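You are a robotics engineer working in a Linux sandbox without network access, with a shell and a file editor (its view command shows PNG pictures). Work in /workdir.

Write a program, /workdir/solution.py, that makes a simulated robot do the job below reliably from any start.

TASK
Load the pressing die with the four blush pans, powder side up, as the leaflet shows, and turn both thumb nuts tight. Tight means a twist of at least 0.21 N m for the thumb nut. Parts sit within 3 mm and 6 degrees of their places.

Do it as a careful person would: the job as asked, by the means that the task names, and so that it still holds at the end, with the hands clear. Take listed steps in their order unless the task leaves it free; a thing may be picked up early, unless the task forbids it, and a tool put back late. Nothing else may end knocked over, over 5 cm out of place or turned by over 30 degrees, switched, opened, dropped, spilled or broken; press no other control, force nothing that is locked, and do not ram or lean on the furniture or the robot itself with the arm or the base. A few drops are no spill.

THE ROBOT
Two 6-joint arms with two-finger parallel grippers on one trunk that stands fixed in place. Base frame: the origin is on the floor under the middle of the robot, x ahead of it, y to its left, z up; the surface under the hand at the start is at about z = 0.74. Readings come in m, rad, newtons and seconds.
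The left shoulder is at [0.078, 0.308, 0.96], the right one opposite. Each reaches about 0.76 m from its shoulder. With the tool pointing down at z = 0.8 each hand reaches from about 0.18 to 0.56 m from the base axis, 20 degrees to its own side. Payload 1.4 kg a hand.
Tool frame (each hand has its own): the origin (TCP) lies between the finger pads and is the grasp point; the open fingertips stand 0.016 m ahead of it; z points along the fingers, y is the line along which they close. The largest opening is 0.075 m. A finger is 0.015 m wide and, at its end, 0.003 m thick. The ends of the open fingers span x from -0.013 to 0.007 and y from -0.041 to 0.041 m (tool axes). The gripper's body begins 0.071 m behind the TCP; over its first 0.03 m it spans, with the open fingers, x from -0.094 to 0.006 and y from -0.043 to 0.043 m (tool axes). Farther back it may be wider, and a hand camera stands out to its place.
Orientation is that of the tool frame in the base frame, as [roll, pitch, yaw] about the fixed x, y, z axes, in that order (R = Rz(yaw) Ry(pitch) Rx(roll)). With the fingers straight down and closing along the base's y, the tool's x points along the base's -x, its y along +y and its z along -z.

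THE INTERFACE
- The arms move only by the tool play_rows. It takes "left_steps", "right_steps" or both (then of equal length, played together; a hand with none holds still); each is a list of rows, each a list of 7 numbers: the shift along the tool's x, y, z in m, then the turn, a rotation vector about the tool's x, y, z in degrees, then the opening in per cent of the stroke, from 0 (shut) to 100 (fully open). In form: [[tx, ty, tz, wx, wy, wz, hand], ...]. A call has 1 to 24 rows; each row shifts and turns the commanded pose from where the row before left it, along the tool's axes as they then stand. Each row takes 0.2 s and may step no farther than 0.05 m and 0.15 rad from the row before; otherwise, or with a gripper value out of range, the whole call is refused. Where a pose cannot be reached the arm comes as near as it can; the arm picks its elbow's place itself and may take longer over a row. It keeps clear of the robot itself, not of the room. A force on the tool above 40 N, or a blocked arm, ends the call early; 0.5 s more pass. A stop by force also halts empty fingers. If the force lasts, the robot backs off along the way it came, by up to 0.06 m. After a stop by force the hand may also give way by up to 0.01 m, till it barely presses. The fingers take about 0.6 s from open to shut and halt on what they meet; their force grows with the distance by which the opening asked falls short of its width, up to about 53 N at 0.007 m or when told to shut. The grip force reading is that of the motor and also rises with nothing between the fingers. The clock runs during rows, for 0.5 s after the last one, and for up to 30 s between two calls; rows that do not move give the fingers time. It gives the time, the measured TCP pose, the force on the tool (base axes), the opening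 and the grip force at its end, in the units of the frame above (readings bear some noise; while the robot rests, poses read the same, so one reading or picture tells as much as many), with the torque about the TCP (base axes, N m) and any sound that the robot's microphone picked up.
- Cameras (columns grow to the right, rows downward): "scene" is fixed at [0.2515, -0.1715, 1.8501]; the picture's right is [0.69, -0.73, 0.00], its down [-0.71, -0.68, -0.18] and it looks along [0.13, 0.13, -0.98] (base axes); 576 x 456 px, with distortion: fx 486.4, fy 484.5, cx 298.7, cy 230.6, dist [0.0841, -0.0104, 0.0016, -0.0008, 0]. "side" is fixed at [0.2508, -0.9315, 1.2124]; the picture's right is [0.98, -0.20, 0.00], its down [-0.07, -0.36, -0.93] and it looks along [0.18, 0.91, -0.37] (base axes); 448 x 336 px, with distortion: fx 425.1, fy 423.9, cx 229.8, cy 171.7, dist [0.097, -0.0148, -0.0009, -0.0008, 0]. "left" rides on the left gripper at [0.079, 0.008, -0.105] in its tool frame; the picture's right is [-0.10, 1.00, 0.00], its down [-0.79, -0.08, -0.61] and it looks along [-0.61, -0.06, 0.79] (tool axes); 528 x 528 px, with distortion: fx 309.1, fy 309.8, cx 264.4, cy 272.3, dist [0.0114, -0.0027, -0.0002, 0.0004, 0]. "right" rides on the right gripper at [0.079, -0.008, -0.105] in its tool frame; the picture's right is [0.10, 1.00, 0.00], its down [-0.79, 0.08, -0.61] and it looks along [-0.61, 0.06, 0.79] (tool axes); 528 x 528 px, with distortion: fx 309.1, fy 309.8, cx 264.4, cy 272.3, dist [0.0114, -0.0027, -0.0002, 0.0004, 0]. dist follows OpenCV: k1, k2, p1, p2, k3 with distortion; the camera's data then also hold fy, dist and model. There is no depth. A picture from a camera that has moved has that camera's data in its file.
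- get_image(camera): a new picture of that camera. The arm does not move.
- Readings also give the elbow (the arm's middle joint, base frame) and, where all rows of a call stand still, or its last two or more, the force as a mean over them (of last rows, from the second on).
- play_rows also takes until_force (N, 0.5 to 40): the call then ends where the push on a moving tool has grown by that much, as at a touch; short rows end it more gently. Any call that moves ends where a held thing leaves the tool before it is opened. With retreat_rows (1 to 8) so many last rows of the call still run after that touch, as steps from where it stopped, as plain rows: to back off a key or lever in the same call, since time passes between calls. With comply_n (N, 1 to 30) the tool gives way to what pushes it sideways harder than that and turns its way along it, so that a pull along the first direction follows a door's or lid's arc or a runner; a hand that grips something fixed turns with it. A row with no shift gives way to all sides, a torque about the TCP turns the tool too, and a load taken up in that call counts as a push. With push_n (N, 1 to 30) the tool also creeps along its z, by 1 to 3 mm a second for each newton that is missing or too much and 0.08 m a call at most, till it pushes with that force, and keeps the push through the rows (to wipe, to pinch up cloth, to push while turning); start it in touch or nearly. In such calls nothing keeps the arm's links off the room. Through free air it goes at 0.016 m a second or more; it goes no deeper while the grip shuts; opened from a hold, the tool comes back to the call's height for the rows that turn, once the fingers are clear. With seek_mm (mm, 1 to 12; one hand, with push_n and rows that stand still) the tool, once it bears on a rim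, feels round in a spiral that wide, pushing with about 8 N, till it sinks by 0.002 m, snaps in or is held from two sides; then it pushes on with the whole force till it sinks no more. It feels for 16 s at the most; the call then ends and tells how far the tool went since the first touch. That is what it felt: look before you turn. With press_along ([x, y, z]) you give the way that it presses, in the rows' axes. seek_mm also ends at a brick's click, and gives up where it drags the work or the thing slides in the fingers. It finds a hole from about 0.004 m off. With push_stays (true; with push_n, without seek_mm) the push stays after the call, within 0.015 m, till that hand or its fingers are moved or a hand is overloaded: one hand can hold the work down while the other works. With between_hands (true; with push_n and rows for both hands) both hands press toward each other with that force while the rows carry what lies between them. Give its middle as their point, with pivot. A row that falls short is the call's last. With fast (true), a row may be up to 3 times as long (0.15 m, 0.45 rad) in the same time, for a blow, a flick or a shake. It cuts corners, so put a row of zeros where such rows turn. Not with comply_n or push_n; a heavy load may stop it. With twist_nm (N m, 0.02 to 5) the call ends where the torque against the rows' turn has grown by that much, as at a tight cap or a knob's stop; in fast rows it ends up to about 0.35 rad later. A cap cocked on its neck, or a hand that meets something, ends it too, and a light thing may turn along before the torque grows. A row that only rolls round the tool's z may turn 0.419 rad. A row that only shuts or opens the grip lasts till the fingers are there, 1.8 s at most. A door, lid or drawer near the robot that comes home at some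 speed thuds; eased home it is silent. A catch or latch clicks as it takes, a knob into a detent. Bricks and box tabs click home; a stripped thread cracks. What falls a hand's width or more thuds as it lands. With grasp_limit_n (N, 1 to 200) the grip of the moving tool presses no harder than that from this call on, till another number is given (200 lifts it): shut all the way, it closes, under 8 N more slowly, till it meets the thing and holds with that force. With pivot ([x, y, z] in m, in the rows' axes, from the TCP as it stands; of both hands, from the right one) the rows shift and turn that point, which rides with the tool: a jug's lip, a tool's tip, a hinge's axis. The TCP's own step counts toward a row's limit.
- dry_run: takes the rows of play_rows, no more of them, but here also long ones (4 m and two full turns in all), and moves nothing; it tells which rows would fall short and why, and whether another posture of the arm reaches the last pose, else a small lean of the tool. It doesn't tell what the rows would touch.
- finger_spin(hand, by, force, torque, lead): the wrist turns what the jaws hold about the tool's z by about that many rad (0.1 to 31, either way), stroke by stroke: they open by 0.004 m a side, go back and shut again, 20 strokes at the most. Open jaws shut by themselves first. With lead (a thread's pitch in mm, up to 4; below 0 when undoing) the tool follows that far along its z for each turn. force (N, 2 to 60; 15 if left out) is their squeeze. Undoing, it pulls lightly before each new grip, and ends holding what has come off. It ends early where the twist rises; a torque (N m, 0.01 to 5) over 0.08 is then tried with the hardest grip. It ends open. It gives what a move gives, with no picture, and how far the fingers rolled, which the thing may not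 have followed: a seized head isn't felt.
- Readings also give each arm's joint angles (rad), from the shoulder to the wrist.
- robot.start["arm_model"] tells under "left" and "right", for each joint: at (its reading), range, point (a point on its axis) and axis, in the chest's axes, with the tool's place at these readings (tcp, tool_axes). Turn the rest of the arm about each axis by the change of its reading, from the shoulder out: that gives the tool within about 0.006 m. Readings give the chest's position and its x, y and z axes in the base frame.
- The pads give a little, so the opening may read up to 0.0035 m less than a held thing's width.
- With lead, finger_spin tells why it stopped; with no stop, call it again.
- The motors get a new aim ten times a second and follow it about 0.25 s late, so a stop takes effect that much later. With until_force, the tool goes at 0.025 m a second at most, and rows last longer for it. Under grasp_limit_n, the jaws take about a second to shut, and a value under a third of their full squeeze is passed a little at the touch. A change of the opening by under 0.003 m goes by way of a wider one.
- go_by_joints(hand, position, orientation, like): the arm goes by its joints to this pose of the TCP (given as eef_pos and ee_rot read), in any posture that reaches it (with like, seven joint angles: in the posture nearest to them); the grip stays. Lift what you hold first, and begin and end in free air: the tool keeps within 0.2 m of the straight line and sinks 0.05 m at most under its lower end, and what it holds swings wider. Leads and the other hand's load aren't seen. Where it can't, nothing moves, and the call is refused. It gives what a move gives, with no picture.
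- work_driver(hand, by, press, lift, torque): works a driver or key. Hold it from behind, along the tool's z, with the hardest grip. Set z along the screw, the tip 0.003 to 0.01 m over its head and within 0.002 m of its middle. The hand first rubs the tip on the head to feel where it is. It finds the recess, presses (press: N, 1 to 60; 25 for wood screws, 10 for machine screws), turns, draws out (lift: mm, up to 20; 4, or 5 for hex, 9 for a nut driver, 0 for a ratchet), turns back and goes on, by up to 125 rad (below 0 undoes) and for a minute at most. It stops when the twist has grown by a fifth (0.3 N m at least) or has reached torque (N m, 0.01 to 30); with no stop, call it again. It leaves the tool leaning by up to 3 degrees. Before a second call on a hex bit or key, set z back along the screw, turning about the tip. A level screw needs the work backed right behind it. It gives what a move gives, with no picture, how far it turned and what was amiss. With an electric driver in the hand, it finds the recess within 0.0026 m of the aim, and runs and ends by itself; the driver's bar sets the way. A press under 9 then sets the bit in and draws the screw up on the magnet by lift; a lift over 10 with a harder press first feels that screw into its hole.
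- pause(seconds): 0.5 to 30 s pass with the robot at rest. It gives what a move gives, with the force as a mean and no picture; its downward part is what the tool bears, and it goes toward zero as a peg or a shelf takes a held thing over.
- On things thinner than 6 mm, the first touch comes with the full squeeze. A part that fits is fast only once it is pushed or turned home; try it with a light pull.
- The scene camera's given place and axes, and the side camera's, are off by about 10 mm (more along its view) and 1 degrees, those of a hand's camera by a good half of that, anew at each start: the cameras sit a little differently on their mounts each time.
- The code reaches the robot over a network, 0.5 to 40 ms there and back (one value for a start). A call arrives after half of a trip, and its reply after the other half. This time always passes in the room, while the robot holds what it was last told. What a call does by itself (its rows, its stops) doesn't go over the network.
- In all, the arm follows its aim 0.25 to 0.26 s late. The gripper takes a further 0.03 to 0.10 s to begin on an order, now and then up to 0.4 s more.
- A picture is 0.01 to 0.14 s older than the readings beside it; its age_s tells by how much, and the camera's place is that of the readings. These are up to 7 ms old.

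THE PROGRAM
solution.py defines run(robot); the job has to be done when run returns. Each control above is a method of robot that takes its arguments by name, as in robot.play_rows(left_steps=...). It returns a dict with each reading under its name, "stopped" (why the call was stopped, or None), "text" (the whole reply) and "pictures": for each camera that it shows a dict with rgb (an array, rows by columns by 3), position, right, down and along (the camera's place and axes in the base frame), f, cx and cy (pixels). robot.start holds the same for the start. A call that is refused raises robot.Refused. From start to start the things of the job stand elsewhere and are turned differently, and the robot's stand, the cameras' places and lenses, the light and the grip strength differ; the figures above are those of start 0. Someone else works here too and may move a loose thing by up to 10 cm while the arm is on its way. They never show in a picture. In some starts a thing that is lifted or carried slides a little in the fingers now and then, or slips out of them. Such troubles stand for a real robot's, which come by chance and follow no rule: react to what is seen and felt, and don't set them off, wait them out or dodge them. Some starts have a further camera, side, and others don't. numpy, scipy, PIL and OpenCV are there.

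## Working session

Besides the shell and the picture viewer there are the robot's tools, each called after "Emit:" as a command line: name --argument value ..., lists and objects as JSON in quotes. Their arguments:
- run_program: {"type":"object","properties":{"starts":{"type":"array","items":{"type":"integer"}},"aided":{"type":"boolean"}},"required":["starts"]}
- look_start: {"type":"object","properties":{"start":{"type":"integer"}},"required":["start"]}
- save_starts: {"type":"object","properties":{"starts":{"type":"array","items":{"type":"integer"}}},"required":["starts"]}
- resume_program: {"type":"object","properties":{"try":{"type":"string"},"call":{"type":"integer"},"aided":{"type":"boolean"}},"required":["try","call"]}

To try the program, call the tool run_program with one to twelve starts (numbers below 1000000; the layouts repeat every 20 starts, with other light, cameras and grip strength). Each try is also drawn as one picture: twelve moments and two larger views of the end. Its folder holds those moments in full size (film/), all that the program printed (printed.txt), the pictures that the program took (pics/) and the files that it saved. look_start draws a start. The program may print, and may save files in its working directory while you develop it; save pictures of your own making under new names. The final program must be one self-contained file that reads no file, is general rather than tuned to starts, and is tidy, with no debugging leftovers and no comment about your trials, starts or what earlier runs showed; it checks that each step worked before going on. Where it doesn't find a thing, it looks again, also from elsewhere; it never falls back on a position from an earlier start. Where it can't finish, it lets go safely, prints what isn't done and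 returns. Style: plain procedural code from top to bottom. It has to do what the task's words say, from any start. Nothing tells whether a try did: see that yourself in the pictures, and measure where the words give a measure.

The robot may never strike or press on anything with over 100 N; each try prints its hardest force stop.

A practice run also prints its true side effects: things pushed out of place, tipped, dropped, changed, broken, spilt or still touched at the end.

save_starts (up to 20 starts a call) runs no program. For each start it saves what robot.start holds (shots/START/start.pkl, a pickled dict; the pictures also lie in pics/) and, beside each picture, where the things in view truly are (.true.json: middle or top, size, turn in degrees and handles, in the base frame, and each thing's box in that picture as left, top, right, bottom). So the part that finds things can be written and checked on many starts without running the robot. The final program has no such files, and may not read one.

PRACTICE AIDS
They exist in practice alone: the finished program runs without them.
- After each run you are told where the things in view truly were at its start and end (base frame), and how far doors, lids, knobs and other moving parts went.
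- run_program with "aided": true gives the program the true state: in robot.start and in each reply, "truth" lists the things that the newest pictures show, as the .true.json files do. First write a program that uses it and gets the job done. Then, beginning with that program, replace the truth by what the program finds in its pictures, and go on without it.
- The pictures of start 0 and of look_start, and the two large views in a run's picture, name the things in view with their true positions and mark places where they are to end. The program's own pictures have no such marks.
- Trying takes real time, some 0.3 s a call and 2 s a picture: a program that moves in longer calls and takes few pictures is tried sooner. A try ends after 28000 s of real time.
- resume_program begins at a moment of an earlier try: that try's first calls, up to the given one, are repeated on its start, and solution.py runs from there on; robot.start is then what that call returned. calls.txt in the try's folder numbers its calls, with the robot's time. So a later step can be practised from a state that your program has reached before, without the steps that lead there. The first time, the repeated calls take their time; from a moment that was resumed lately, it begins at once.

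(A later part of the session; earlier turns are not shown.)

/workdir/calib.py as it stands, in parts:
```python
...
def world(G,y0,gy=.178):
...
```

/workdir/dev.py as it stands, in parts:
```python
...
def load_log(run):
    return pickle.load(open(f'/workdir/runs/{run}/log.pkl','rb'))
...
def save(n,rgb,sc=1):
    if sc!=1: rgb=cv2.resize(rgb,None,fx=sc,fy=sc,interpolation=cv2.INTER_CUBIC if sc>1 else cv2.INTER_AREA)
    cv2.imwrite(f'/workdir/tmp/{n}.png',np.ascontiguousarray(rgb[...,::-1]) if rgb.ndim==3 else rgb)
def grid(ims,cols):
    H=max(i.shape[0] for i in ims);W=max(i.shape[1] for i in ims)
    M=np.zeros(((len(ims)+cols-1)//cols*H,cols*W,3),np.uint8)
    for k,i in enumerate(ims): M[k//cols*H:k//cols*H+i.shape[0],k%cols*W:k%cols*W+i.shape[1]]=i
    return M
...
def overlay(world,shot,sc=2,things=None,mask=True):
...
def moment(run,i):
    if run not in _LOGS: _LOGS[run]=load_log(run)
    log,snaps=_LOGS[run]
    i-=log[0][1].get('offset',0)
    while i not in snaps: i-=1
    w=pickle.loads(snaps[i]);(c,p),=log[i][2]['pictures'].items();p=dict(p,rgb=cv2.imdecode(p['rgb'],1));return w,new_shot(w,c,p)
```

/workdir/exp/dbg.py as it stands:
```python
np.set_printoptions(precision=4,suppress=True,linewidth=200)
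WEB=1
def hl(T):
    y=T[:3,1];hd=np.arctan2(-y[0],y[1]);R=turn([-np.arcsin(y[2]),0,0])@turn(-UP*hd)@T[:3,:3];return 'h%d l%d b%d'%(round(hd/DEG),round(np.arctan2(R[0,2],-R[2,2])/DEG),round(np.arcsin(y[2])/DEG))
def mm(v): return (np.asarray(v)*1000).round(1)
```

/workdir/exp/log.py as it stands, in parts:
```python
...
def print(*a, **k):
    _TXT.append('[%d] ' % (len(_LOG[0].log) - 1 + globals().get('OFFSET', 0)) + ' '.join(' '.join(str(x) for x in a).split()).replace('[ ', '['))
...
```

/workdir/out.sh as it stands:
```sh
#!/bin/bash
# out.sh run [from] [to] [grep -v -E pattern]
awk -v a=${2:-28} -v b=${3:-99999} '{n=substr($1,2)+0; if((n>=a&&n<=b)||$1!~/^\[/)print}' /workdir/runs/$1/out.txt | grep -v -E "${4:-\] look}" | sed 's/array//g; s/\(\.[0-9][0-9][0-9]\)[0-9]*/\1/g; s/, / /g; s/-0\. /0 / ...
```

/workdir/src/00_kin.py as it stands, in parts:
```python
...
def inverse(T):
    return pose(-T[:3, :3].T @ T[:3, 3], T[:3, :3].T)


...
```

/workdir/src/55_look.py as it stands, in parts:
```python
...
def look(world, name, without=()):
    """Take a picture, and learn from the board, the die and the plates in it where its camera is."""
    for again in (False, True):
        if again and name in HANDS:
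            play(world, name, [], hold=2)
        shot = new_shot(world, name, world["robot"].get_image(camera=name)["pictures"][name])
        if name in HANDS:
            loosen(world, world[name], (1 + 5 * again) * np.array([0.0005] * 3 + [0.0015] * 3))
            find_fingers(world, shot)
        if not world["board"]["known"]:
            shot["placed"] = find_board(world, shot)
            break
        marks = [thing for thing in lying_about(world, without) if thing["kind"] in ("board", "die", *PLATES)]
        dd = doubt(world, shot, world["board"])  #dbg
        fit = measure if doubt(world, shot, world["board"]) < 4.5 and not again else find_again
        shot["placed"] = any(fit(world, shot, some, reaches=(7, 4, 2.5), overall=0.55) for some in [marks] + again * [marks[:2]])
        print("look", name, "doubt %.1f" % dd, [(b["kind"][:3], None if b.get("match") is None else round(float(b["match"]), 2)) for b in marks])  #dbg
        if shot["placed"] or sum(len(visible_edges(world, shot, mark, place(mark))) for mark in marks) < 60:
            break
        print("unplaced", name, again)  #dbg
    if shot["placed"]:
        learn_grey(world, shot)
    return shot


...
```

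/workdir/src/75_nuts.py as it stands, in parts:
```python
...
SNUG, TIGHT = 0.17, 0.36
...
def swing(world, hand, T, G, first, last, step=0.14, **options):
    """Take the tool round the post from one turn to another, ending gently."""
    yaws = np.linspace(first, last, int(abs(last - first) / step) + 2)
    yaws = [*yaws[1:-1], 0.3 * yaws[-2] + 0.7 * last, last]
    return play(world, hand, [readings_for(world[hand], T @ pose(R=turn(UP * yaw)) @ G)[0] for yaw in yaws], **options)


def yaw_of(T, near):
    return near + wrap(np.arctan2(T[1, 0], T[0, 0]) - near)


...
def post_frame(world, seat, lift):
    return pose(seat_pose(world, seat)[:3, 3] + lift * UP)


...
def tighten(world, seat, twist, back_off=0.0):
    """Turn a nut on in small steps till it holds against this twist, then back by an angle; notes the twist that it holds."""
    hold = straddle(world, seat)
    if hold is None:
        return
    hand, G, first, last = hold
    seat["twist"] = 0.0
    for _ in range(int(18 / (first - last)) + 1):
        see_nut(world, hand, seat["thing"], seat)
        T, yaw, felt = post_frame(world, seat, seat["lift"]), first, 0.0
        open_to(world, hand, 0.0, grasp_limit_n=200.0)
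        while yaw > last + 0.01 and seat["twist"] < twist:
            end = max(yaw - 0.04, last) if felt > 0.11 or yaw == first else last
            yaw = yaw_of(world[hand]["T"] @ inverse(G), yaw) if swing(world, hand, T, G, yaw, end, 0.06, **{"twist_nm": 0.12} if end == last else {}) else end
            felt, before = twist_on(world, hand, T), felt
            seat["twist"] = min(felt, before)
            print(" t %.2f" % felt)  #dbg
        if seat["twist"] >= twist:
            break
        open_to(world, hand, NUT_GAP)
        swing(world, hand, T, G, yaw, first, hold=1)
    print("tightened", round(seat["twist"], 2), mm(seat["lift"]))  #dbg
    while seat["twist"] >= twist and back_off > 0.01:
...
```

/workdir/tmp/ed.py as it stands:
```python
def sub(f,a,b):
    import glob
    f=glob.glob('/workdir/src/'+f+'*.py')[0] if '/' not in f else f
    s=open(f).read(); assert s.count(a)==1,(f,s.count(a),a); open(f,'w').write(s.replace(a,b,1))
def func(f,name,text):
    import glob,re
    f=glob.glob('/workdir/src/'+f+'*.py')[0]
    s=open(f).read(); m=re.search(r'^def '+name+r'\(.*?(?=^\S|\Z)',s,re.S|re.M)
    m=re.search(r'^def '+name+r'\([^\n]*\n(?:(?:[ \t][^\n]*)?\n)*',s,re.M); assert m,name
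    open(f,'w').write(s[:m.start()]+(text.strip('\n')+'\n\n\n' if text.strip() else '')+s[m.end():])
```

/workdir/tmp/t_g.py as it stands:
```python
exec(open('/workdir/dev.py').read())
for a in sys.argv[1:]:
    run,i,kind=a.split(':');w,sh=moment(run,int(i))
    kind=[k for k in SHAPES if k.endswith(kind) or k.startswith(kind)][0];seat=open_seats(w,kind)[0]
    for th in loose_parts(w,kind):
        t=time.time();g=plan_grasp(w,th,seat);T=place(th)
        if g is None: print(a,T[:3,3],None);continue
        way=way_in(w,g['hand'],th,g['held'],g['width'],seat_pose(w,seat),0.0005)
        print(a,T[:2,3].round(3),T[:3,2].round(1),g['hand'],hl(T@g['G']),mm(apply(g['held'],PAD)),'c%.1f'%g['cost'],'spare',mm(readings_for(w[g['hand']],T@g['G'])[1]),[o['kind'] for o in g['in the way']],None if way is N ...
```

```bash
cd /workdir && cat > ev.sh <<'P'
#!/bin/bash
# ev.sh RUN [from] [to]: notable events only
./out.sh $1 ${2:-28} ${3:-99999} '\] look|load off [0-4]\..* share (\.[5-9]|1)| low . [0-3]|\] line|\] nut |\] t |review .* 1\.[1-9]|gripped|seated.* (\.[7-9][0-9]*|1\.0) (1\.|\.9)[0-9]*$|straddle' | sed 's/blush //; s/brass //; s/thrust //; s/thumb //; s/pressure //; s/ plate//; s/ lag.*//; s/stopped stopped in row/stop/; s/left/L/; s/right/R/; s/ cost / c/' | cut -c1-${W:-75} | tr '\n' ';'; echo
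P
chmod +x ev.sh; ./ev.sh 025_start42 300; ./ev.sh 025_start46 100;  ./ev.sh 025_start45
```

```text
[301] review punch .67 [517.9 -247.5 756.6] [.04 -1  -.01];[301] found punch 1.11 [561 697 753] [0 0 1];[305] pick punch L [.561 .697 .753] h45 l40 b0 c2.0;[307] review punch .15 [566.9 720  753 ] [0 0 1];[307] search punch [.561 .696 .752 ];[311] found punch 1.22 [518 -246 759] [.1 -.83 .55];[311] pick punch R [.518 -.246 .759] h99 l19 b-1 c6.0;[314] pick punch R [.518 -.247 .76 ] h-85 l-8 b1 c4.0;[317] pick punch R [.516 -.249 .753] h-45 l42 b0 c2.7;[319] pick punch R [.515 -.247 .758] h94 l-35 b-1 c5.4;[324] pick punch R [.516 -.247 .757] h91 l31 b-1 c7.1;[326] review punch .77 [516.5 -245.4 758.5] [-.01 -.9  .44];[326] found punch 1.01 [559 527 753] [0 0 1];[330] review punch .12 [565.1 521.1 753 ] [0 0 1];[330] search punch [.558 .526 .752 ];[334] found punch 1.23 [518 -247 756] [.01 1 0 ];[334] pick punch R [.518 -.247 .756] h91 l-30 b-1 c6.7;[337] pick punch R [.515 -.247 .755] h90 l30 b-1 c7.1;[339] review punch .81 [516.4 -247.3 757.3] [.03 -1  -.01];[339] found punch 1.04 [559 510 753] [0 0 1];[343] review punch .12 [550.3 506.3 753 ] [0 0 1];[343] search punch [.559 .510 .752 ];[347] found punch 1.23 [517 -246 756] [0 1 0];[347] pick punch R [.517 -.246 .756] h91 l-30 b-1 c6.7;[350] pick punch R [.515 -.246 .756] h90 l30 b-1 c7.1;[352] review punch .82 [516  -247.3 757.3] [.04 -1  -.01];[352] search punch [.514 -.246 .752 ];[354] found punch 1.29 [517 -246 757] [.05 -1 0 ];[354] pick punch R [.517 -.246 .757] h91 l30 b-1 c7.1;[356] review punch .77 [516.1 -248.2 756.8] [.05 -1  0 ];[356] search punch [.516 -.246 .752 ];[358] found punch 1.28 [516 -246 757] [.03 -1 -.01];[358] pick punch R [.516 -.246 .757] h91 l31 b-1 c7.1;[360] review punch .77 [516.1 -248.1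 756.7] [.04 -1  -.01];[360] search punch [.516 -.246 .752 ];[362] found punch 1.3 [516 -247 757] [.03 -1 -.01];[362] pick punch R [.516 -.247 .757] h92 l31 b-1 c7.2;[364] review punch .79 [516.3 -245.2 758.5] [-.01 -.89 .45];[364] search punch [.516 -.246 .752 ];[366] found punch 1.23 [517 -246 756] [-.03 -1 0 ];[366] pick punch R [.517 -.246 .757] h91 l31 b-1 c7.1;[368] review punch .77 [516.7 -244.6 758.5] [-.01 -.9  .44];[368] found punch .97 [557 531 753] [0 0 1];[372] review punch .12 [564.4 525.9 753 ] [0 0 1];[372] search punch [.556 .530 .752 ];[376] found punch 1.24 [518 -246 756] [.01 1 0 ];[376] pick punch R [.517 -.246 .756] h91 l-30 b-1 c6.7;[379] pick punch R [.515 -.246 .756] h90 l30 b-1 c7.1;[381] review punch .78 [516.3 -247.8 757.4] [.05 -1  0 ];[381] found punch 1.04 [560 515 753] [0 0 1];[385] review punch .12 [564.6 509.7 753 ] [0 0 1];[385] search punch [.560 .514 .752 ];[389] found punch 1.23 [518 -245 756] [0 1 0];[389] pick punch R [.518 -.245 .756] h91 l-30 b-1 c6.7;[392] pick punch R [.515 -.246 .756] h90 l30 b-1 c7.1;[394] review punch .76 [516.4 -247  757.1] [.05 -1  0 ];[394] found punch .98 [558 504 753] [0 0 1];[398] review punch .13 [563.4 517.3 753 ] [0 0 1];[398] search punch [.557 .503 .752 ];[402] found punch 1.24 [518 -245 756] [0 1 0];[402] pick punch R [.517 -.245 .756] h91 l-30 b-1 c6.7;[405] pick punch R [.515 -.246 .756] h91 l30 b-1 c7.3;[407] review punch .84 [516.3 -247.3 757.2] [.03 -1  -.01];[409] Not done: 1 x punch not in place; 1 x bar not in place; 2 x collar no;
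[102] load off 3.7 share .85 .937 [-3.4 .1 2.4 -13 -9.3 -31.4] gap 30.4;[104] load off 1.0 share .91 .957 [.2 -.1 -.3 3.7 -6.9 -2.1] gap 30.4;[106] load off .6 share .92 .916 [.1 0 -.1 2.1 -2.6 -1.3] gap 30.4;[108] load off .3 share .92 .916 [.1 0 -.1 1 -1.5 -.7] gap 30.4;[110] load off .3 share .93 .948 [0 0 -.1 .6 -1.1 -.4] gap 30.4;[116] seated? pan .8 .91 1.36;[165] Not done: 2 x pan not in place; 1 x guide not in place; 4 x punch not;
[28] pick nest L [.547 .401 .763] h90 l24 b0 c1.1;[40] load off 3.0 share .61 .568 [-.4 .8 -.7 6.2 -9.3 7.9] gap 8.7;[43] load off 2.5 share .62 .605 [-.2 -.8 .5 -12.7 17.1 2.7] gap 8.2;[45] load off .2 share .65 .641 [0 -.1 0 -.1 .5 -.1] gap 8.2;[60] seated? nest .6 .71 1.32;[60] pick pan L [.312 .07 .745] h-43 l12 b0 c.7;[70] load off 3.2 share .83 .710 [0 0 0 -.8 -.3 -.7] gap 30.6;[72] load off 2.8 share .78 .817 [-.6 0 -.7 8 -26.8 -.9] gap 30.6;[74] load off .2 share .83 .865 [-.1 0 .2 -.7 -4.2 .4] gap 30.6;[76] load off .2 share .83 .865 [-.1 0 .1 0 -.7 .2] gap 30.6;[82] seated? pan 1.4 .89 1.37;[82] pick pan L [.267 -.01 .745] h-49 l18 b0 c.4;[84] review nut .78 [450.4 -201  752 ] [-.29 -.55 .78];[94] load off 1.6 share .87 .866 [-.4 .1 -.2 -.6 -12 .5] gap 30.8;[96] load off .5 share .93 .956 [-.3 0 .3 4.2 .7 -1.1] gap 30.8;[98] load off .4 share .87 .928 [-.1 0 .2 1.2 -2.8 -.4] gap 30.8;[100] load off .2 share .90 .951 [-.1 0 .1 1.4 -1 -.4] gap 30.8;[106] seated? pan .6 .94 1.3;[106] pick pan L [.308 -.101 .745] h-60 l18 b0 c.5;[115] load off .9 share .80 .771 [.3 .4 -.2 6.9 -9.3 -2.5] gap 30.6;[117] load off 1.3 share .64 .955 [-.4 .1 .4 6.5 0 -1.4] gap 30.6;[119] load off 1.0 share .82 .812 [.1 -.1 .2 1.9 -5.1 -.7] gap 30.6;[122] load off .6 share .95 .920 [.1 -.1 0 -3.3 -1.5 .9] gap 30.6;[126] seated? pan 1.0 .94 1.36;[126] search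 pan [.567 -.183 .752 ];[129] found pan 1.41 [565 -183 752] [.01 -.51 .86];[129] pick pan R [.565 -.183 .752] h-87 l-13 b1 c4.0;[131] found nut 1.04 [441 -183 755] [-.13 -.78 .61];[131] pick pan R [.566 -.186 .749] h-102 l-11 b-6 c4.0;[133] found nut 1.12 [440 -181 754] [-.09 -.78 .61];[141] load off 1.3 share .82 .969 [-.3 .2 .1 26.1 -8.4 -7.6] gap 30.4;[144] load off .8 share .79 .783 [0 0 -.1 1.6 -2.4 -.9] gap 30.4;[144] put down [.357 -.082 .745 ] [0 0 1] h36 l17 b2;[151] pick pan L [.355 -.084 .745] h-58 l24 b0 c1.5;[165] load off 3.0 share .75 .839 [-1 .1 -.5 4.3 -10 -2.9] gap 30.6;[167] load off .3 share .82 .847 [-.1 -.1 .2 -2.5 -4.4 .5] gap 30.6;[169] load off .2 share .81 .860 [-.2 0 .3 -.4 -3.4 0 ] gap 30.6;[171] load off .2 share .85 .860 [-.1 0 .2 -.3 -2.2 0 ] gap 30.6;[173] load off .1 share .84 .837 [-.1 0 .2 -.1 -1.2 -.1] gap 30.6;[175] load off .2 share .82 .892 [-.1 0 .1 .4 -.6 -.2] gap 30.6;[180] seated? pan 1.0 .89 1.35;[180] pick guide L [.55 .317 .767] h0 l18 b0 c1.4;[189] load off 1.2 share .63 .639 [.2 .1 -.5 14.5 2.8 -1.1] gap 49.6;[192] load off .7 share .71 .746 [0 0 .2 -3.9 -.3 1.1] gap 49.6;[194] load off .3 share .77 .770 [0 0 .1 -1.9 .1 .7] gap 49.6;[196] load off .3 share .71 .744 [0 0 0 -.6 -.9 -.2] gap 49.6;[198] load off .1 share .75 .747 [0 0 0 -.6 .1 .4] gap 49.6;[204] load off .3 share .76 .761 [0 0 0 -2.2 .4 .5] gap 49.6;[210] load off .4 share .77 .786 [0 0 0 -2.6 .9 .8] gap 49.6;[214] load off .2 share .94 .927 [0 0 0 -.9 .3 .4] gap 49.6;[218] seated? guide .9 .93 1.12;[218] pick punch L [.447 .181 .765] h-15 l12 b0 c.5;[228] load off .5 share .92 .908 [-.3 -.2 -.2 -1.7 -1.1 .1] gap 32.3;[230] load off 1.7 share .91 .864 [.1 -.1 -.1 -6.4 2.5 1.8] gap 32.3;[232] load off 1.8 share .91 .898 [-.5 .1 -.2 7.7 26.8 -2.2] gap 32.3;[238]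 seated? punch .3 .74 .99;[238] pick punch L [.445 .009 .765] h-32 l18 b0 c.5;[248] load off 1.3 share .84 .854 [-.4 -.4 -.4 -4.5 -4 1.8] gap 32.1;[250] load off .2 share .87 .840 [0 -.1 0 -4.1 1.2 1.6] gap 32.1;[252] load off .2 share .85 .860 [0 -.1 -.1 -1.6 .6 .6] gap 32.1;[254] load off .5 share .82 .791 [0 0 0 .2 .3 -.1] gap 32.1;[256] load off .1 share .84 .848 [0 0 0 0 .2 0 ] gap 32.1;[258] load off .3 share .91 .896 [0 0 0 .6 .1 -.3] gap 32.1;[265] seated? punch .5 .88 .85;[265] pick punch R [.682 -.017 .765] h30 l44 b0 c3.4;[273] stop 3 R hand: the force on the tool passed its limit at 40 N the rea;[274] stop 7 R hand: the force on the tool passed its limit at 40 N the rea;[279] load off 2.4 share .54 .549 [-.4 0 -.6 -1.1 -20.1 .6] gap 32.1;[281] load off .7 share .47 .626 [-3 3.7 4.4 -27.9 193 -31.3] gap 32.1;[283] load off 1.7 share .73 .568 [.3 .3 -.1 5.7 10.9 -7.3] gap 32.1;[285] load off .4 share .55 .522 [-.2 0 .1 -.7 1.1 1 ] gap 32.1;[287] load off .4 share .54 .546 [-.2 -.1 .2 -1 .5 1.5] gap 32.1;[290] load off .4 share .59 .580 [0 0 .1 -.5 .3 .7] gap 32.1;[292] load off .1 share .63 .632 [0 0 0 .1 .1 -.1] gap 32.1;[294] load off .2 share .62 .629 [0 0 0 0 0 .1] gap 32.1;[296] load off .1 share .68 .679 [0 0 .1 .2 0 -.2] gap 32.1;[296] low 0 4 [1.3 2.8 6.3];[298] load off .3 share .53 .537 [-.2 0 .2 -.5 .4 .8] gap 32.1;[300] load off .6 share .56 .560 [-.1 0 .1 -.7 .2 1.1] gap 32.1;[302] load off 1.5 share .57 .644 [-.6 -.1 .3 -.3 1.9 .3] gap 32.1;[304] load off 1.1 share .49 .706 [-2.6 -.3 4.3 41.6 -4.2 29.5] gap 32.1;[306] load off 1.0 share .62 .599 [-.2 .2 .3 3.1 1 -4.3] gap 32.1;[306] put down [.359 -.080 .753 ] [0 0 1] h66 l55 b1;[313] pick punch L [.361 -.085 .753] h-51 l18 b0 c1.1;[327] load off 1.0 share .80 .796 [-.1 -.2 -.4 -1 -5.2 .5] gap 32.3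;[329] load off .3 share .90 .899 [0 -.1 -.1 -4.8 1.1 1.6] gap 32.3;[331] load off .3 share .82 .832 [0 -.1 0 -1.8 .5 .6] gap 32.3;[333] load off .2 share .84 .852 [0 -.1 0 -.7 -.1 .2] gap 32.3;[340] seated? punch 1.0 .86 .7;[340] pick punch R [.7 -.201 .757] h11 l39 b-1 c10.7;[353] load off .7 share .86 .871 [-.1 .1 -.4 7 -.6 .2] gap 25.7;[355] load off .3 share .87 .837 [.1 0 -.1 4.8 0 2.9] gap 25.7;[355] put down [.459 -.060 .768] [-.485 -.874 0 ] h-28 l56 b0;[362] pick punch R [.455 -.058 .769] h59 l54 b-1 c5.2;[371] load off 2.0 share .90 .931 [.6 -.1 .6 2.4 -8.3 1 ] gap 32.5;[374] put down [.359 -.080 .753 ] [0 0 1] h126 l-36 b0;[380] pick punch L [.358 -.08 .753] h-56 l18 b0 c1.1;[393] load off .6 share .79 .791 [0 -.2 -.2 .4 -3.6 -.1] gap 32.1;[395] load off .3 share .83 .803 [.1 -.1 -.1 -1.9 .6 .3] gap 32.1;[397] load off .3 share .88 .848 [0 -.1 0 -3.1 .7 1 ] gap 32.1;[399] load off .2 share .88 .862 [0 -.1 0 -1.7 .7 .6] gap 32.1;[401] load off .2 share .89 .886 [0 0 0 -1.6 .2 .5] gap 32.1;[403] load off .1 share .87 .871 [0 0 0 -1 0 .3] gap 32.1;[406] load off .3 share .94 .917 [-.1 0 0 -.9 -1.2 .3] gap 32.1;[413] seated? punch .9 .85 .85;[413] pick bar L [.651 .142 .765] h-90 l24 b21 c3.4;[427] load off .2 share .98 .983 [-.2 0 0 -1.7 .3 1.2] gap 31.3;[429] load off .2 share .98 .991 [-.1 0 0 -.4 .1 .3] gap 31.3;[431] load off .2 share .98 .979 [-.1 0 0 -.2 .3 0 ] gap 31.3;[433] load off .1 share .93 .925 [-.1 0 .1 -.2 .2 -.2] gap 31.3;[444] seated? bar 1.5 .64 .97;[444] pick collar L [.294 .263 .745] h-1 l18 b0 c1.7;[453] pick collar L [.295 .263 .745] h-30 l18 b0 c1.7;[465] load off 1.0 share .69 .686 [-.3 0 -.5 -.4 4.2 -.4] gap 17.3;[467] load off .1 share .75 .737 [0 0 -.1 -.8 2.6 .4] gap 17.3;[469] load off .4 share .63 .594 [.1 0 -.1 -.2 1.7 .1] gap 17.3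;[471] load off .4 share .64 .603 [0 0 0 0 1.3 0 ] gap 17.3;[476] load off .1 share .77 .774 [.1 0 -.1 .9 1.4 -.3] gap 17.3;[479] load off .1 share .83 .812 [0 0 -.1 .3 1.3 -.1] gap 17.3;[483] seated? collar 1.0 .75 1.1;[483] pick collar L [.332 .011 .745] h-44 l24 b0 c2.0;[485] review nut .65 [457.1 -203.1 748.5] [0 0 1];[485] found nut .97 [488 53 776] [.3 -.01 .95];[485] found collar 1.18 [330 12 745] [0 0 1];[493] load off .2 share .72 .704 [-.1 .1 0 .3 4.4 -.1] gap 18.7;[495] load off .1 share .77 .774 [0 0 0 .7 1.5 -.3] gap 18.7;[497] load off .1 share .79 .792 [0 0 0 .5 .6 -.3] gap 18.7;[504] seated? collar .9 .79 1.03;[504] pick nut L [.392 .124 .752] h-6 l46 b0 c.9;[506] review nut 1.05 [391.7 125.2 751.6] [-.45 .01 .89];[514] load off 1.1 share .80 .779 [-.4 0 -.1 -1.4 2 .7] gap 27.0;[516] load off .3 share .80 .795 [-.1 0 .1 .2 .7 -.1] gap 27.0;[518] load off .1 share .78 .759 [0 0 .1 -.2 .1 .1] gap 27.0;[596] pick nut L [.486 .054 .776] h0 l18 b0 c2.0;[598] review nut .7 [490  51.8 780.8] [.11 .99 0 ];[598] search nut [.486 .054 .752 ];[600] found nut 1.17 [442 -182 754] [-.14 -.77 .62];[600] pick nut R [.442 -.182 .754] h-100 l-12 b1 c4.3;[612] load off 3.2 share .88 .885 [-1.5 -1.8 -.3 -140.6 32.5 -156.7] gap 26;[616] load off .3 share .90 .902 [0 -.1 0 1.2 -3 -1 ] gap 26.9;[618] load off .1 share .95 .945 [0 0 0 0 -.5 -.1] gap 26.9;[620] load off .1 share .96 .963 [0 0 0 .2 -.6 -.2] gap 26.9;[622] load off .1 share .96 .963 [0 0 0 .2 -.6 -.2] gap 26.9;[719] stop 22 L hand: the torque grew by the amount asked; the commanded po;[720] stop 3 L hand: the torque grew by the amount asked; the commanded pos;[721] stop 3 L hand: the torque grew by the amount asked; the commanded pos;[722] stop 3 L hand: the torque grew by the amount asked; the commanded pos;[723]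 stop 3 L hand: the torque grew by the amount asked; the commanded pos;[724] stop 3 L hand: the torque grew by the amount asked; the commanded pos;[725] stop 3 L hand: the torque grew by the amount asked; the commanded pos;[726] stop 3 L hand: the torque grew by the amount asked; the commanded pos;[727] stop 3 L hand: the torque grew by the amount asked; the commanded pos;[728] stop 3 L hand: the torque grew by the amount asked; the commanded pos;[729] stop 3 L hand: the torque grew by the amount asked; the commanded pos;[730] stop 3 L hand: the torque grew by the amount asked; the commanded pos;[731] stop 3 L hand: the torque grew by the amount asked; the commanded pos;[732] stop 3 L hand: the torque grew by the amount asked; the commanded pos;[733] stop 3 L hand: the torque grew by the amount asked; the commanded pos;[734] stop 3 L hand: the torque grew by the amount asked; the commanded pos;[735] stop 3 L hand: the torque grew by the amount asked; the commanded pos;[737] stop 2 L hand: the torque grew by the amount asked; the commanded pos;[738] stop 2 L hand: the torque grew by the amount asked; the commanded pos;[739] stop 2 L hand: the torque grew by the amount asked; the commanded pos;[740] stop 3 L hand: the torque grew by the amount asked; the commanded pos;[741] stop 2 L hand: the torque grew by the amount asked; the commanded pos;[742] stop 2 L hand: the torque grew by the amount asked; the commanded pos;[743] stop 3 L hand: the torque grew by the amount asked; the commanded pos;[744] stop 2 L hand: the torque grew by the amount asked; the commanded pos;[746] stop 2 L hand: the torque grew by the amount asked; the commanded pos;[747] stop 2 L hand: the torque grew by the amount asked; the commanded pos;[748] stop 2 L hand: the torque grew by the amount asked;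 the commanded pos;[749] stop 3 L hand: the torque grew by the amount asked; the commanded pos;[750] stop 2 L hand: the torque grew by the amount asked; the commanded pos;[751] stop 2 L hand: the torque grew by the amount asked; the commanded pos;[752] stop 3 L hand: the torque grew by the amount asked; the commanded pos;[753] stop 2 L hand: the torque grew by the amount asked; the commanded pos;[754] stop 2 L hand: the torque grew by the amount asked; the commanded pos;[755] stop 2 L hand: the torque grew by the amount asked; the commanded pos;[756] stop 2 L hand: the torque grew by the amount asked; the commanded pos;[757] stop 2 L hand: the torque grew by the amount asked; the commanded pos;[758] stop 2 L hand: the torque grew by the amount asked; the commanded pos;[759] stop 2 L hand: the torque grew by the amount asked; the commanded pos;[760] stop 2 L hand: the torque grew by the amount asked; the commanded pos;[761] stop 2 L hand: < truncated 659 characters >pos;[776] stop 2 L hand: the torque grew by the amount asked; the commanded pos;[777] stop 2 L hand: the torque grew by the amount asked; the commanded pos;[778] stop 2 L hand: the torque grew by the amount asked; the commanded pos;[779] stop 2 L hand: the torque grew by the amount asked; the commanded pos;[780] stop 2 L hand: the torque grew by the amount asked; the commanded pos;[781] stop 2 L hand: the torque grew by the amount asked; the commanded pos;[782] stop 2 L hand: the torque grew by the amount asked; the commanded pos;[783] stop 2 L hand: the torque grew by the amount asked; the commanded pos;[784] stop 2 L hand: the torque grew by the amount asked; the commanded pos;[785] stop 2 L hand: the torque grew by the amount asked; the commanded pos;[786] stop 2 L hand: the torque grew by the amount asked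; the commanded pos;[787] stop 2 L hand: the torque grew by the amount asked; the commanded pos;[788] stop 2 L hand: the torque grew by the amount asked; the commanded pos;[789] stop 2 L hand: the torque grew by the amount asked; the commanded pos;[790] stop 2 L hand: the torque grew by the amount asked; the commanded pos;[791] stop 2 L hand: the torque grew by the amount asked; the commanded pos;[792] stop 2 L hand: the torque grew by the amount asked; the commanded pos;[793] stop 2 L hand: the torque grew by the amount asked; the commanded pos;[794] stop 2 L hand: the torque grew by the amount asked; the commanded pos;[795] stop 2 L hand: the torque grew by the amount asked; the commanded pos;[796] stop 2 L hand: the torque grew by the amount asked; the commanded pos;[797] stop 2 L hand: the torque grew by the amount asked; the commanded pos;[798] stop 2 L hand: the torque grew by the amount asked; the commanded pos;[799] stop 2 L hand: the torque grew by the amount asked; the commanded pos;[800] stop 2 L hand: the torque grew by the amount asked; the commanded pos;[801] stop 2 L hand: the torque grew by the amount asked; the commanded pos;[802] stop 2 L hand: the torque grew by the amount asked; the commanded pos;[803] stop 2 L hand: the torque grew by the amount asked; the commanded pos;[804] stop 2 L hand: the torque grew by the amount asked; the commanded pos;[805] stop 2 L hand: the torque grew by the amount asked; the commanded pos;[806] stop 2 L hand: the torque grew by the amount asked; the commanded pos;[807] stop 2 L hand: the torque grew by the amount asked; the commanded pos;[808] stop 2 L hand: the torque grew by the amount asked; the commanded pos;[809] stop 2 L hand: the torque grew by the amount asked; the commanded pos;[810] stop 2 L hand: the torque grew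 by the amount asked; the commanded pos;[811] stop 2 L hand: the torque grew by the amount asked; the commanded pos;[812] stop 2 L hand: the torque grew by the amount asked; the commanded pos;[813] stop 2 L hand: the torque grew by the amount asked; the commanded pos;[814] stop 2 L hand: the torque grew by the amount asked; the commanded pos;[815] stop 2 L hand: the torque grew by the amount asked; the commanded pos;[816] stop 2 L hand: the torque grew by the amount asked; the commanded pos;[817] stop 2 L hand: the torque grew by the amount asked; the commanded pos;[818] tightened .41 .4;[840] stop 21 L hand: the torque grew by the amount asked; the commanded po;[841] stop 2 L hand: the torque grew by the amount asked; the commanded pos;[842] stop 2 L hand: the torque grew by the amount asked; the commanded pos;[843] stop 2 L hand: the torque grew by the amount asked; the commanded pos;[844] stop 2 L hand: the torque grew by the amount asked; the commanded pos;[845] stop 2 L hand: the torque grew by the amount asked; the commanded pos;[846] stop 2 L hand: the torque grew by the amount asked; the commanded pos;[847] stop 2 L hand: the torque grew by the amount asked; the commanded pos;[848] stop 2 L hand: the torque grew by the amount asked; the commanded pos;[849] stop 2 L hand: the torque grew by the amount asked; the commanded pos;[850] stop 2 L hand: the torque grew by the amount asked; the commanded pos;[851] stop 2 L hand: the torque grew by the amount asked; the commanded pos;[852] stop 2 L hand: the torque grew by the amount asked; the commanded pos;[853] stop 2 L hand: the torque grew by the amount asked; the commanded pos;[854] stop 2 L hand: the torque grew by the amount asked; the commanded pos;[855] stop 2 L hand: the torque grew by the amount asked; the commanded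 pos;[856] stop 2 L hand: the torque grew by the amount asked; the commanded pos;[857] stop 2 L hand: the torque grew by the amount asked; the commanded pos;[858] stop 2 L hand: the torque grew by the amount asked; the commanded pos;[859] stop 2 L hand: the torque grew by the amount asked; the commanded pos;[860] stop 2 L hand: the torque grew by the amount asked; the commanded pos;[861] stop 2 L hand: the torque grew by the amount asked; the commanded pos;[862] stop 2 L hand: the torque grew by the amount asked; the commanded pos;[863] stop 2 L hand: the torque grew by the amount asked; the commanded pos;[864] stop 2 L hand: the torque grew by the amount asked; the commanded pos;[865] stop 2 L hand: the torque grew by the amount asked; the commanded pos;[866] stop 2 L hand: the torque grew by the amount asked; the commanded pos;[867] stop 2 L hand: the torque grew by the amount asked; the commanded pos;[868] stop 2 L hand: the torque grew by the amount asked; the commanded pos;[869] stop 2 L hand: the torque grew by the amount asked; the commanded pos;[870] stop 2 L hand: the torque grew by the amount asked; the commanded pos;[871] stop 2 L hand: the torque grew by the amount asked; the commanded pos;[872] stop 2 L hand: the torque grew by the amount asked; the commanded pos;[873] stop 2 L hand: the torque grew by the amount asked; the commanded pos;[874] stop 3 L hand: the torque grew by the amount asked; the commanded pos;[875] stop 2 L hand: the torque grew by the amount asked; the commanded pos;[876] stop 3 L hand: the torque grew by the amount asked; the commanded pos;[877] stop 2 L hand: the torque grew by the amount asked; the commanded pos;[878] stop 2 L hand: the torque grew by the amount asked; the commanded pos;[879] stop 2 L hand: the torque grew by the amount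 asked; the commanded pos;[880] stop 2 L hand: the torque grew by the amount asked; the commanded pos;[881] stop 2 L hand: the torque grew by the amount asked; the commanded pos;[882] stop 2 L hand: the torque grew by the amount asked; the commanded pos;[883] stop 2 L hand: the torque grew by the amount asked; the commanded pos;[884] stop 3 L hand: the torque grew by the amount asked; the commanded pos;[885] stop 2 L hand: the torque grew by the amount asked; the commanded pos;[886] stop 2 L hand: the torque grew by the amount asked; the commanded pos;[887] stop 2 L hand: the torque grew by the amount asked; the commanded pos;[888] stop 2 L hand: the torque grew by the amount asked; the commanded pos;[889] stop 2 L hand: the torque grew by the amount asked; the commanded pos;[890] stop 3 L hand: the torque grew by the amount asked; the commanded pos;[891] stop 3 L hand: the torque grew by the amount asked; the commanded pos;[892] stop 2 L hand: the torque grew by the amount asked; the commanded pos;[893] stop 3 L hand: the torque grew by the amount asked; the commanded pos;[894] stop 3 L hand: the torque grew by the amount asked; the commanded pos;[895] stop 3 L hand: the torque grew by the amount asked; the commanded pos;[896] stop 3 L hand: the torque grew by the amount asked; the commanded pos;[897] stop 2 L hand: the torque grew by the amount asked; the commanded pos;[898] stop 3 L hand: the torque grew by the amount asked; the commanded pos;[899] stop 3 L hand: the torque grew by the amount asked; the commanded pos;[900] stop 3 L hand: the torque grew by the amount asked; the commanded pos;[901] stop 3 L hand: the torque grew by the amount asked; the commanded pos;[902] stop 3 L hand: the torque grew by the amount asked; the commanded pos;[903] stop 3 L hand: the torque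 grew by the amount asked; the commanded pos;[904] stop 3 L hand: the torque grew by the amount asked; the commanded pos;[905] stop 3 L hand: the torque grew by the amount asked; the commanded pos;[906] stop 3 L hand: the torque grew by the amount asked; the commanded pos;[907] stop 2 L hand: the torque grew by the amount asked; the commanded pos;[908] stop 2 L hand: the torque grew by the amount asked; the commanded pos;[909] stop 2 L hand: the torque grew by the amount asked; the commanded pos;[911] tightened .28 1.6;[921] stop 2 L hand: the torque grew by the amount asked; the commanded pos;[922] stop 2 L hand: the torque grew by the amount asked; the commanded pos;[923] stop 2 L hand: the torque grew by the amount asked; the commanded pos;[924] stop 2 L hand: the torque grew by the amount asked; the commanded pos;[925] stop 2 L hand: the torque grew by the amount asked; the commanded pos;[926] stop 2 L hand: the torque grew by the amount asked; the commanded pos;[927] stop 2 L hand: the torque grew by the amount asked; the commanded pos;[928] stop 2 L hand: the torque grew by the amount asked; the commanded pos;[929] stop 2 L hand: the torque grew by the amount asked; the commanded pos;[930] stop 2 L hand: the torque grew by the amount asked; the commanded pos;[931] stop 2 L hand: the torque grew by the amount asked; the commanded pos;[932] stop 2 L hand: the torque grew by the amount asked; the commanded pos;[933] stop 2 L hand: the torque grew by the amount asked; the commanded pos;[934] stop 2 L hand: the torque grew by the amount asked; the commanded pos;[935] stop 2 L hand: the torque grew by the amount asked; the commanded pos;[936] stop 2 L hand: the torque grew by the amount asked; the commanded pos;[937] stop 2 L hand: the torque grew by the amount asked; the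 commanded pos;[938] stop 2 L hand: the torque grew by the amount asked; the commanded pos;[939] stop 2 L hand: the torque grew by the amount asked; the commanded pos;[940] stop 2 L hand: the torque grew by the amount asked; the commanded pos;[941] stop 2 L hand: the torque grew by the amount asked; the commanded pos;[942] stop 2 L hand: the torque grew by the amount asked; the commanded pos;[943] stop 2 L hand: the torque grew by the amount asked; the commanded pos;[944] stop 2 L hand: the torque grew by the amount asked; the commanded pos;[945] stop 2 L hand: the torque grew by the amount asked; the commanded pos;[946] stop 2 L hand: the torque grew by the amount asked; the commanded pos;[947] stop 2 L hand: the torque grew by the amount asked; the commanded pos;[948] stop 2 L hand: the torque grew by the amount asked; the commanded pos;[949] stop 2 L hand: the torque grew by the amount asked; the commanded pos;[950] stop 2 L hand: the torque grew by the amount asked; the commanded pos;[951] stop 2 L hand: the torque grew by the amount asked; the commanded pos;[952] stop 2 L hand: the torque grew by the amount asked; the commanded pos;[953] stop 2 L hand: the torque grew by the amount asked; the commanded pos;[954] stop 2 L hand: the torque grew by the amount asked; the commanded pos;[955] stop 2 L hand: the torque grew by the amount asked; the commanded pos;[956] stop 2 L hand: the torque grew by the amount asked; the commanded pos;[957] stop 2 L hand: the torque grew by the amount asked; the commanded pos;[958] stop 2 L hand: the torque grew by the amount asked; the commanded pos;[959] stop 2 L hand: the torque grew by the amount asked; the commanded pos;[960] stop 2 L hand: the torque grew by the amount asked; the commanded pos;[961] stop 2 L hand: the torque grew by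 the amount asked; the commanded pos;[962] stop 2 L hand: the torque grew by the amount asked; the commanded pos;[963] stop 2 L hand: the torque grew by the amount asked; the commanded pos;[964] stop 2 L hand: the torque grew by the amount asked; the commanded pos;[965] stop 2 L hand: the torque grew by the amount asked; the commanded pos;[966] stop 2 L hand: the torque grew by the amount asked; the commanded pos;[967] stop 2 L hand: the torque grew by the amount asked; the commanded pos;[968] stop 2 L hand: the torque grew by the amount asked; the commanded pos;[969] stop 2 L hand: the torque grew by the amount asked; the commanded pos;[970] stop 2 L hand: the torque grew by the amount asked; the commanded pos;[971] stop 2 L hand: the torque grew by the amount asked; the commanded pos;[972] stop 2 L hand: the torque grew by the amount asked; the commanded pos;[973] stop 2 L hand: the torque grew by the amount asked; the commanded pos;[974] stop 2 L hand: the torque grew by the amount asked; the commanded pos;[975] stop 2 L hand: the torque grew by the amount asked; the commanded pos;[976] stop 2 L hand: the torque grew by the amount asked; the commanded pos;[977] stop 2 L hand: the torque grew by the amount asked; the commanded pos;[978] stop 2 L hand: the torque grew by the amount asked; the commanded pos;[979] stop 2 L hand: the torque grew by the amount asked; the commanded pos;[980] stop 2 L hand: the torque grew by the amount asked; the commanded pos;[981] stop 2 L hand: the torque grew by the amount asked; the commanded pos;[982] stop 2 L hand: the torque grew by the amount asked; the commanded pos;[983] stop 2 L hand: the torque grew by the amount asked; the commanded pos;[984] stop 2 L hand: the torque grew by the amount asked; the commanded pos;[985] stop 2 L hand: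 the torque grew by the amount asked; the commanded pos;[986] stop 2 L hand: the torque grew by the amount asked; the commanded pos;[987] stop 2 L hand: the torque grew by the amount asked; the commanded pos;[988] stop 2 L hand: the torque grew by the amount asked; the commanded pos;[989] stop 2 L hand: the torque grew by the amount asked; the commanded pos;[990] stop 2 L hand: the torque grew by the amount asked; the commanded pos;[991] stop 2 L hand: the torque grew by the amount asked; the commanded pos;[992] stop 2 L hand: the torque grew by the amount asked; the commanded pos;[993] stop 2 L hand: the torque grew by the amount asked; the commanded pos;[994] stop 2 L hand: the torque grew by the amount asked; the commanded pos;[995] stop 2 L hand: the torque grew by the amount asked; the commanded pos;[996] stop 2 L hand: the torque grew by the amount asked; the commanded pos;[997] stop 2 L hand: the torque grew by the amount asked; the commanded pos;[998] stop 2 L hand: the torque grew by the amount asked; the commanded pos;[999] stop 2 L hand: the torque grew by the amount asked; the commanded pos;[1000] stop 2 L hand: the torque grew by the amount asked; the commanded po;[1001] stop 2 L hand: the torque grew by the amount asked; the commanded po;[1002] stop 2 L hand: the torque grew by the amount asked; the commanded po;[1003] stop 2 L hand: the torque grew by the amount asked; the commanded po;[1005] tightened .5 .4;[1016] tightened .55 1.5;[1027] tightened .4 .4;[1031] The die is loaded; the nuts held .55 and .40 N m.;
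```

```bash
cd /workdir && cat > ev.py <<'P'
# ev.py RUN [from] [to] [extra keep regex]: notable events only, capped
import sys,re
run=sys.argv[1];a=int(sys.argv[2]) if len(sys.argv)>2 else 28;b=int(sys.argv[3]) if len(sys.argv)>3 else 10**6;keep=sys.argv[4] if len(sys.argv)>4 else None
out=[];last=None
for l in open(f'/workdir/runs/{run}/out.txt'):
    m=re.match(r'\[(\d+)\] (.*)',l)
    if not m: out.append(l.strip()[:150]);continue
    n,t=int(m[1]),m[2];w=t.split()
    if not a<=n<=b: continue
    if not(keep and re.match(keep,t)):
        if w[0] in('look','line','nut','t','straddle') or t.endswith('False') and w[0]=='unplaced': continue
        if w[0]=='load' and float(w[2])<5 and float(w[4])>.5: continue
        if w[0]=='low' and w[2]!='4': continue
        if w[0]=='review' and float(w[3])>.95: continue
        if w[0]=='gripped' and -4<float(w[2])-float(w[4])<2: continue
        if w[0]=='seated?' and float(w[3])<1.6 and float(w[4])>.55: out.append('ok');continue
        if w[0]=='pick' and float(w[-1])<3: out.append('%d %s'%(n,w[1][:2]+w[2][:2]));continue
    t=re.sub(r'blush |brass |thrust |thumb |pressure | plate| lag.*|stopped in row |\(|\)|array|,| hand: the','',t);t=re.sub(r'(\.\d{3})\d+',r'\1',t);t=re.sub(r'\b0\.','.',t).replace('left','L').replace('right','R').replace('. ',' ')[:64]
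    key=re.sub(r'[\d.-]','',t)
    if key==last and w[0]=='stopped': continue
    last=key;out.append('%d %s'%(n,t))
s='; '.join(out);print(run,s if len(s)<2600 else s[:1700]+' ..... '+s[-900:])
P
rm ev.sh; python3 - <<'P'
exec(open('tmp/ed.py').read())
sub('75','''            end = max(yaw - 0.04, last) if felt > 0.11 or yaw == first else last
            yaw = yaw_of(world[hand]["T"] @ inverse(G), yaw) if swing(world, hand, T, G, yaw, end, 0.06, **{"twist_nm": 0.12} if end == last else {}) else end
''','''            if free and yaw < first and felt < 0.11:
                free = not swing(world, hand, T, G, yaw, last, 0.06, twist_nm=0.25)
                yaw = last if free else yaw_of(world[hand]["T"] @ inverse(G), yaw)
            else:
                step = 0.04 if felt > 0.11 or yaw == first else 0.1
                swing(world, hand, T, G, yaw, yaw - step)
                yaw, free = yaw - step, free and felt < 0.11
''')
sub('75','''T, yaw, felt = post_frame(world, seat, seat["lift"]), first, 0.0''','''T, yaw, felt, free = post_frame(world, seat, seat["lift"]), first, 0.0, twist <= SNUG''')
P
OMP_NUM_THREADS=1 python3 tmp/t_g.py 025_start46:116:pan; python3 - <<'P'
exec(open('/workdir/dev.py').read())
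log,_=load_log('025_start45')
for i in range(269,277):
    n,k,r=log[i]
    if n=='play_rows': print(i,len(k['right_steps']),r['right_eef_pos'],r['right_wrist_force'],r['right_finger_gap'],(r['stopped'] or '')[40:200])
ims=[]
for run,i in (('025_start45',269),('025_start42',339),('025_start42',337)):
    w,sh=moment(run,i);ims.append(overlay(w,sh,1,mask=False)[:400][::-1,::-1])
save('a',grid(ims,3))
P
```

```text
025_start46:116:pan [ 0.7514 -0.2652  0.745 ] None
270 5 [0.6705, -0.0125, 0.8129] [2.5, 2.2, 0.1] 0.0456 
272 10 [0.6756, -0.0105, 0.7909] [-0.5, -1.3, 0.4] 0.0456 
273 3 [0.6736, -0.0117, 0.7878] [3.6, 1.7, -0.5] 0.0456  on the tool passed its limit at 40 N (the readings are from after the stop); the commanded pose is now the measured one
274 8 [0.6773, -0.0098, 0.7934] [-4.5, -2.8, -1.4] 0.0456  on the tool passed its limit at 40 N (the readings are from after the stop); the commanded pose is now the measured one
275 3 [0.677, -0.0099, 0.7988] [2.0, 1.2, -0.5] 0.0456 
276 4 [0.6759, -0.0099, 0.7991] [1.3, 1.0, 1.9] 0.0321 
```

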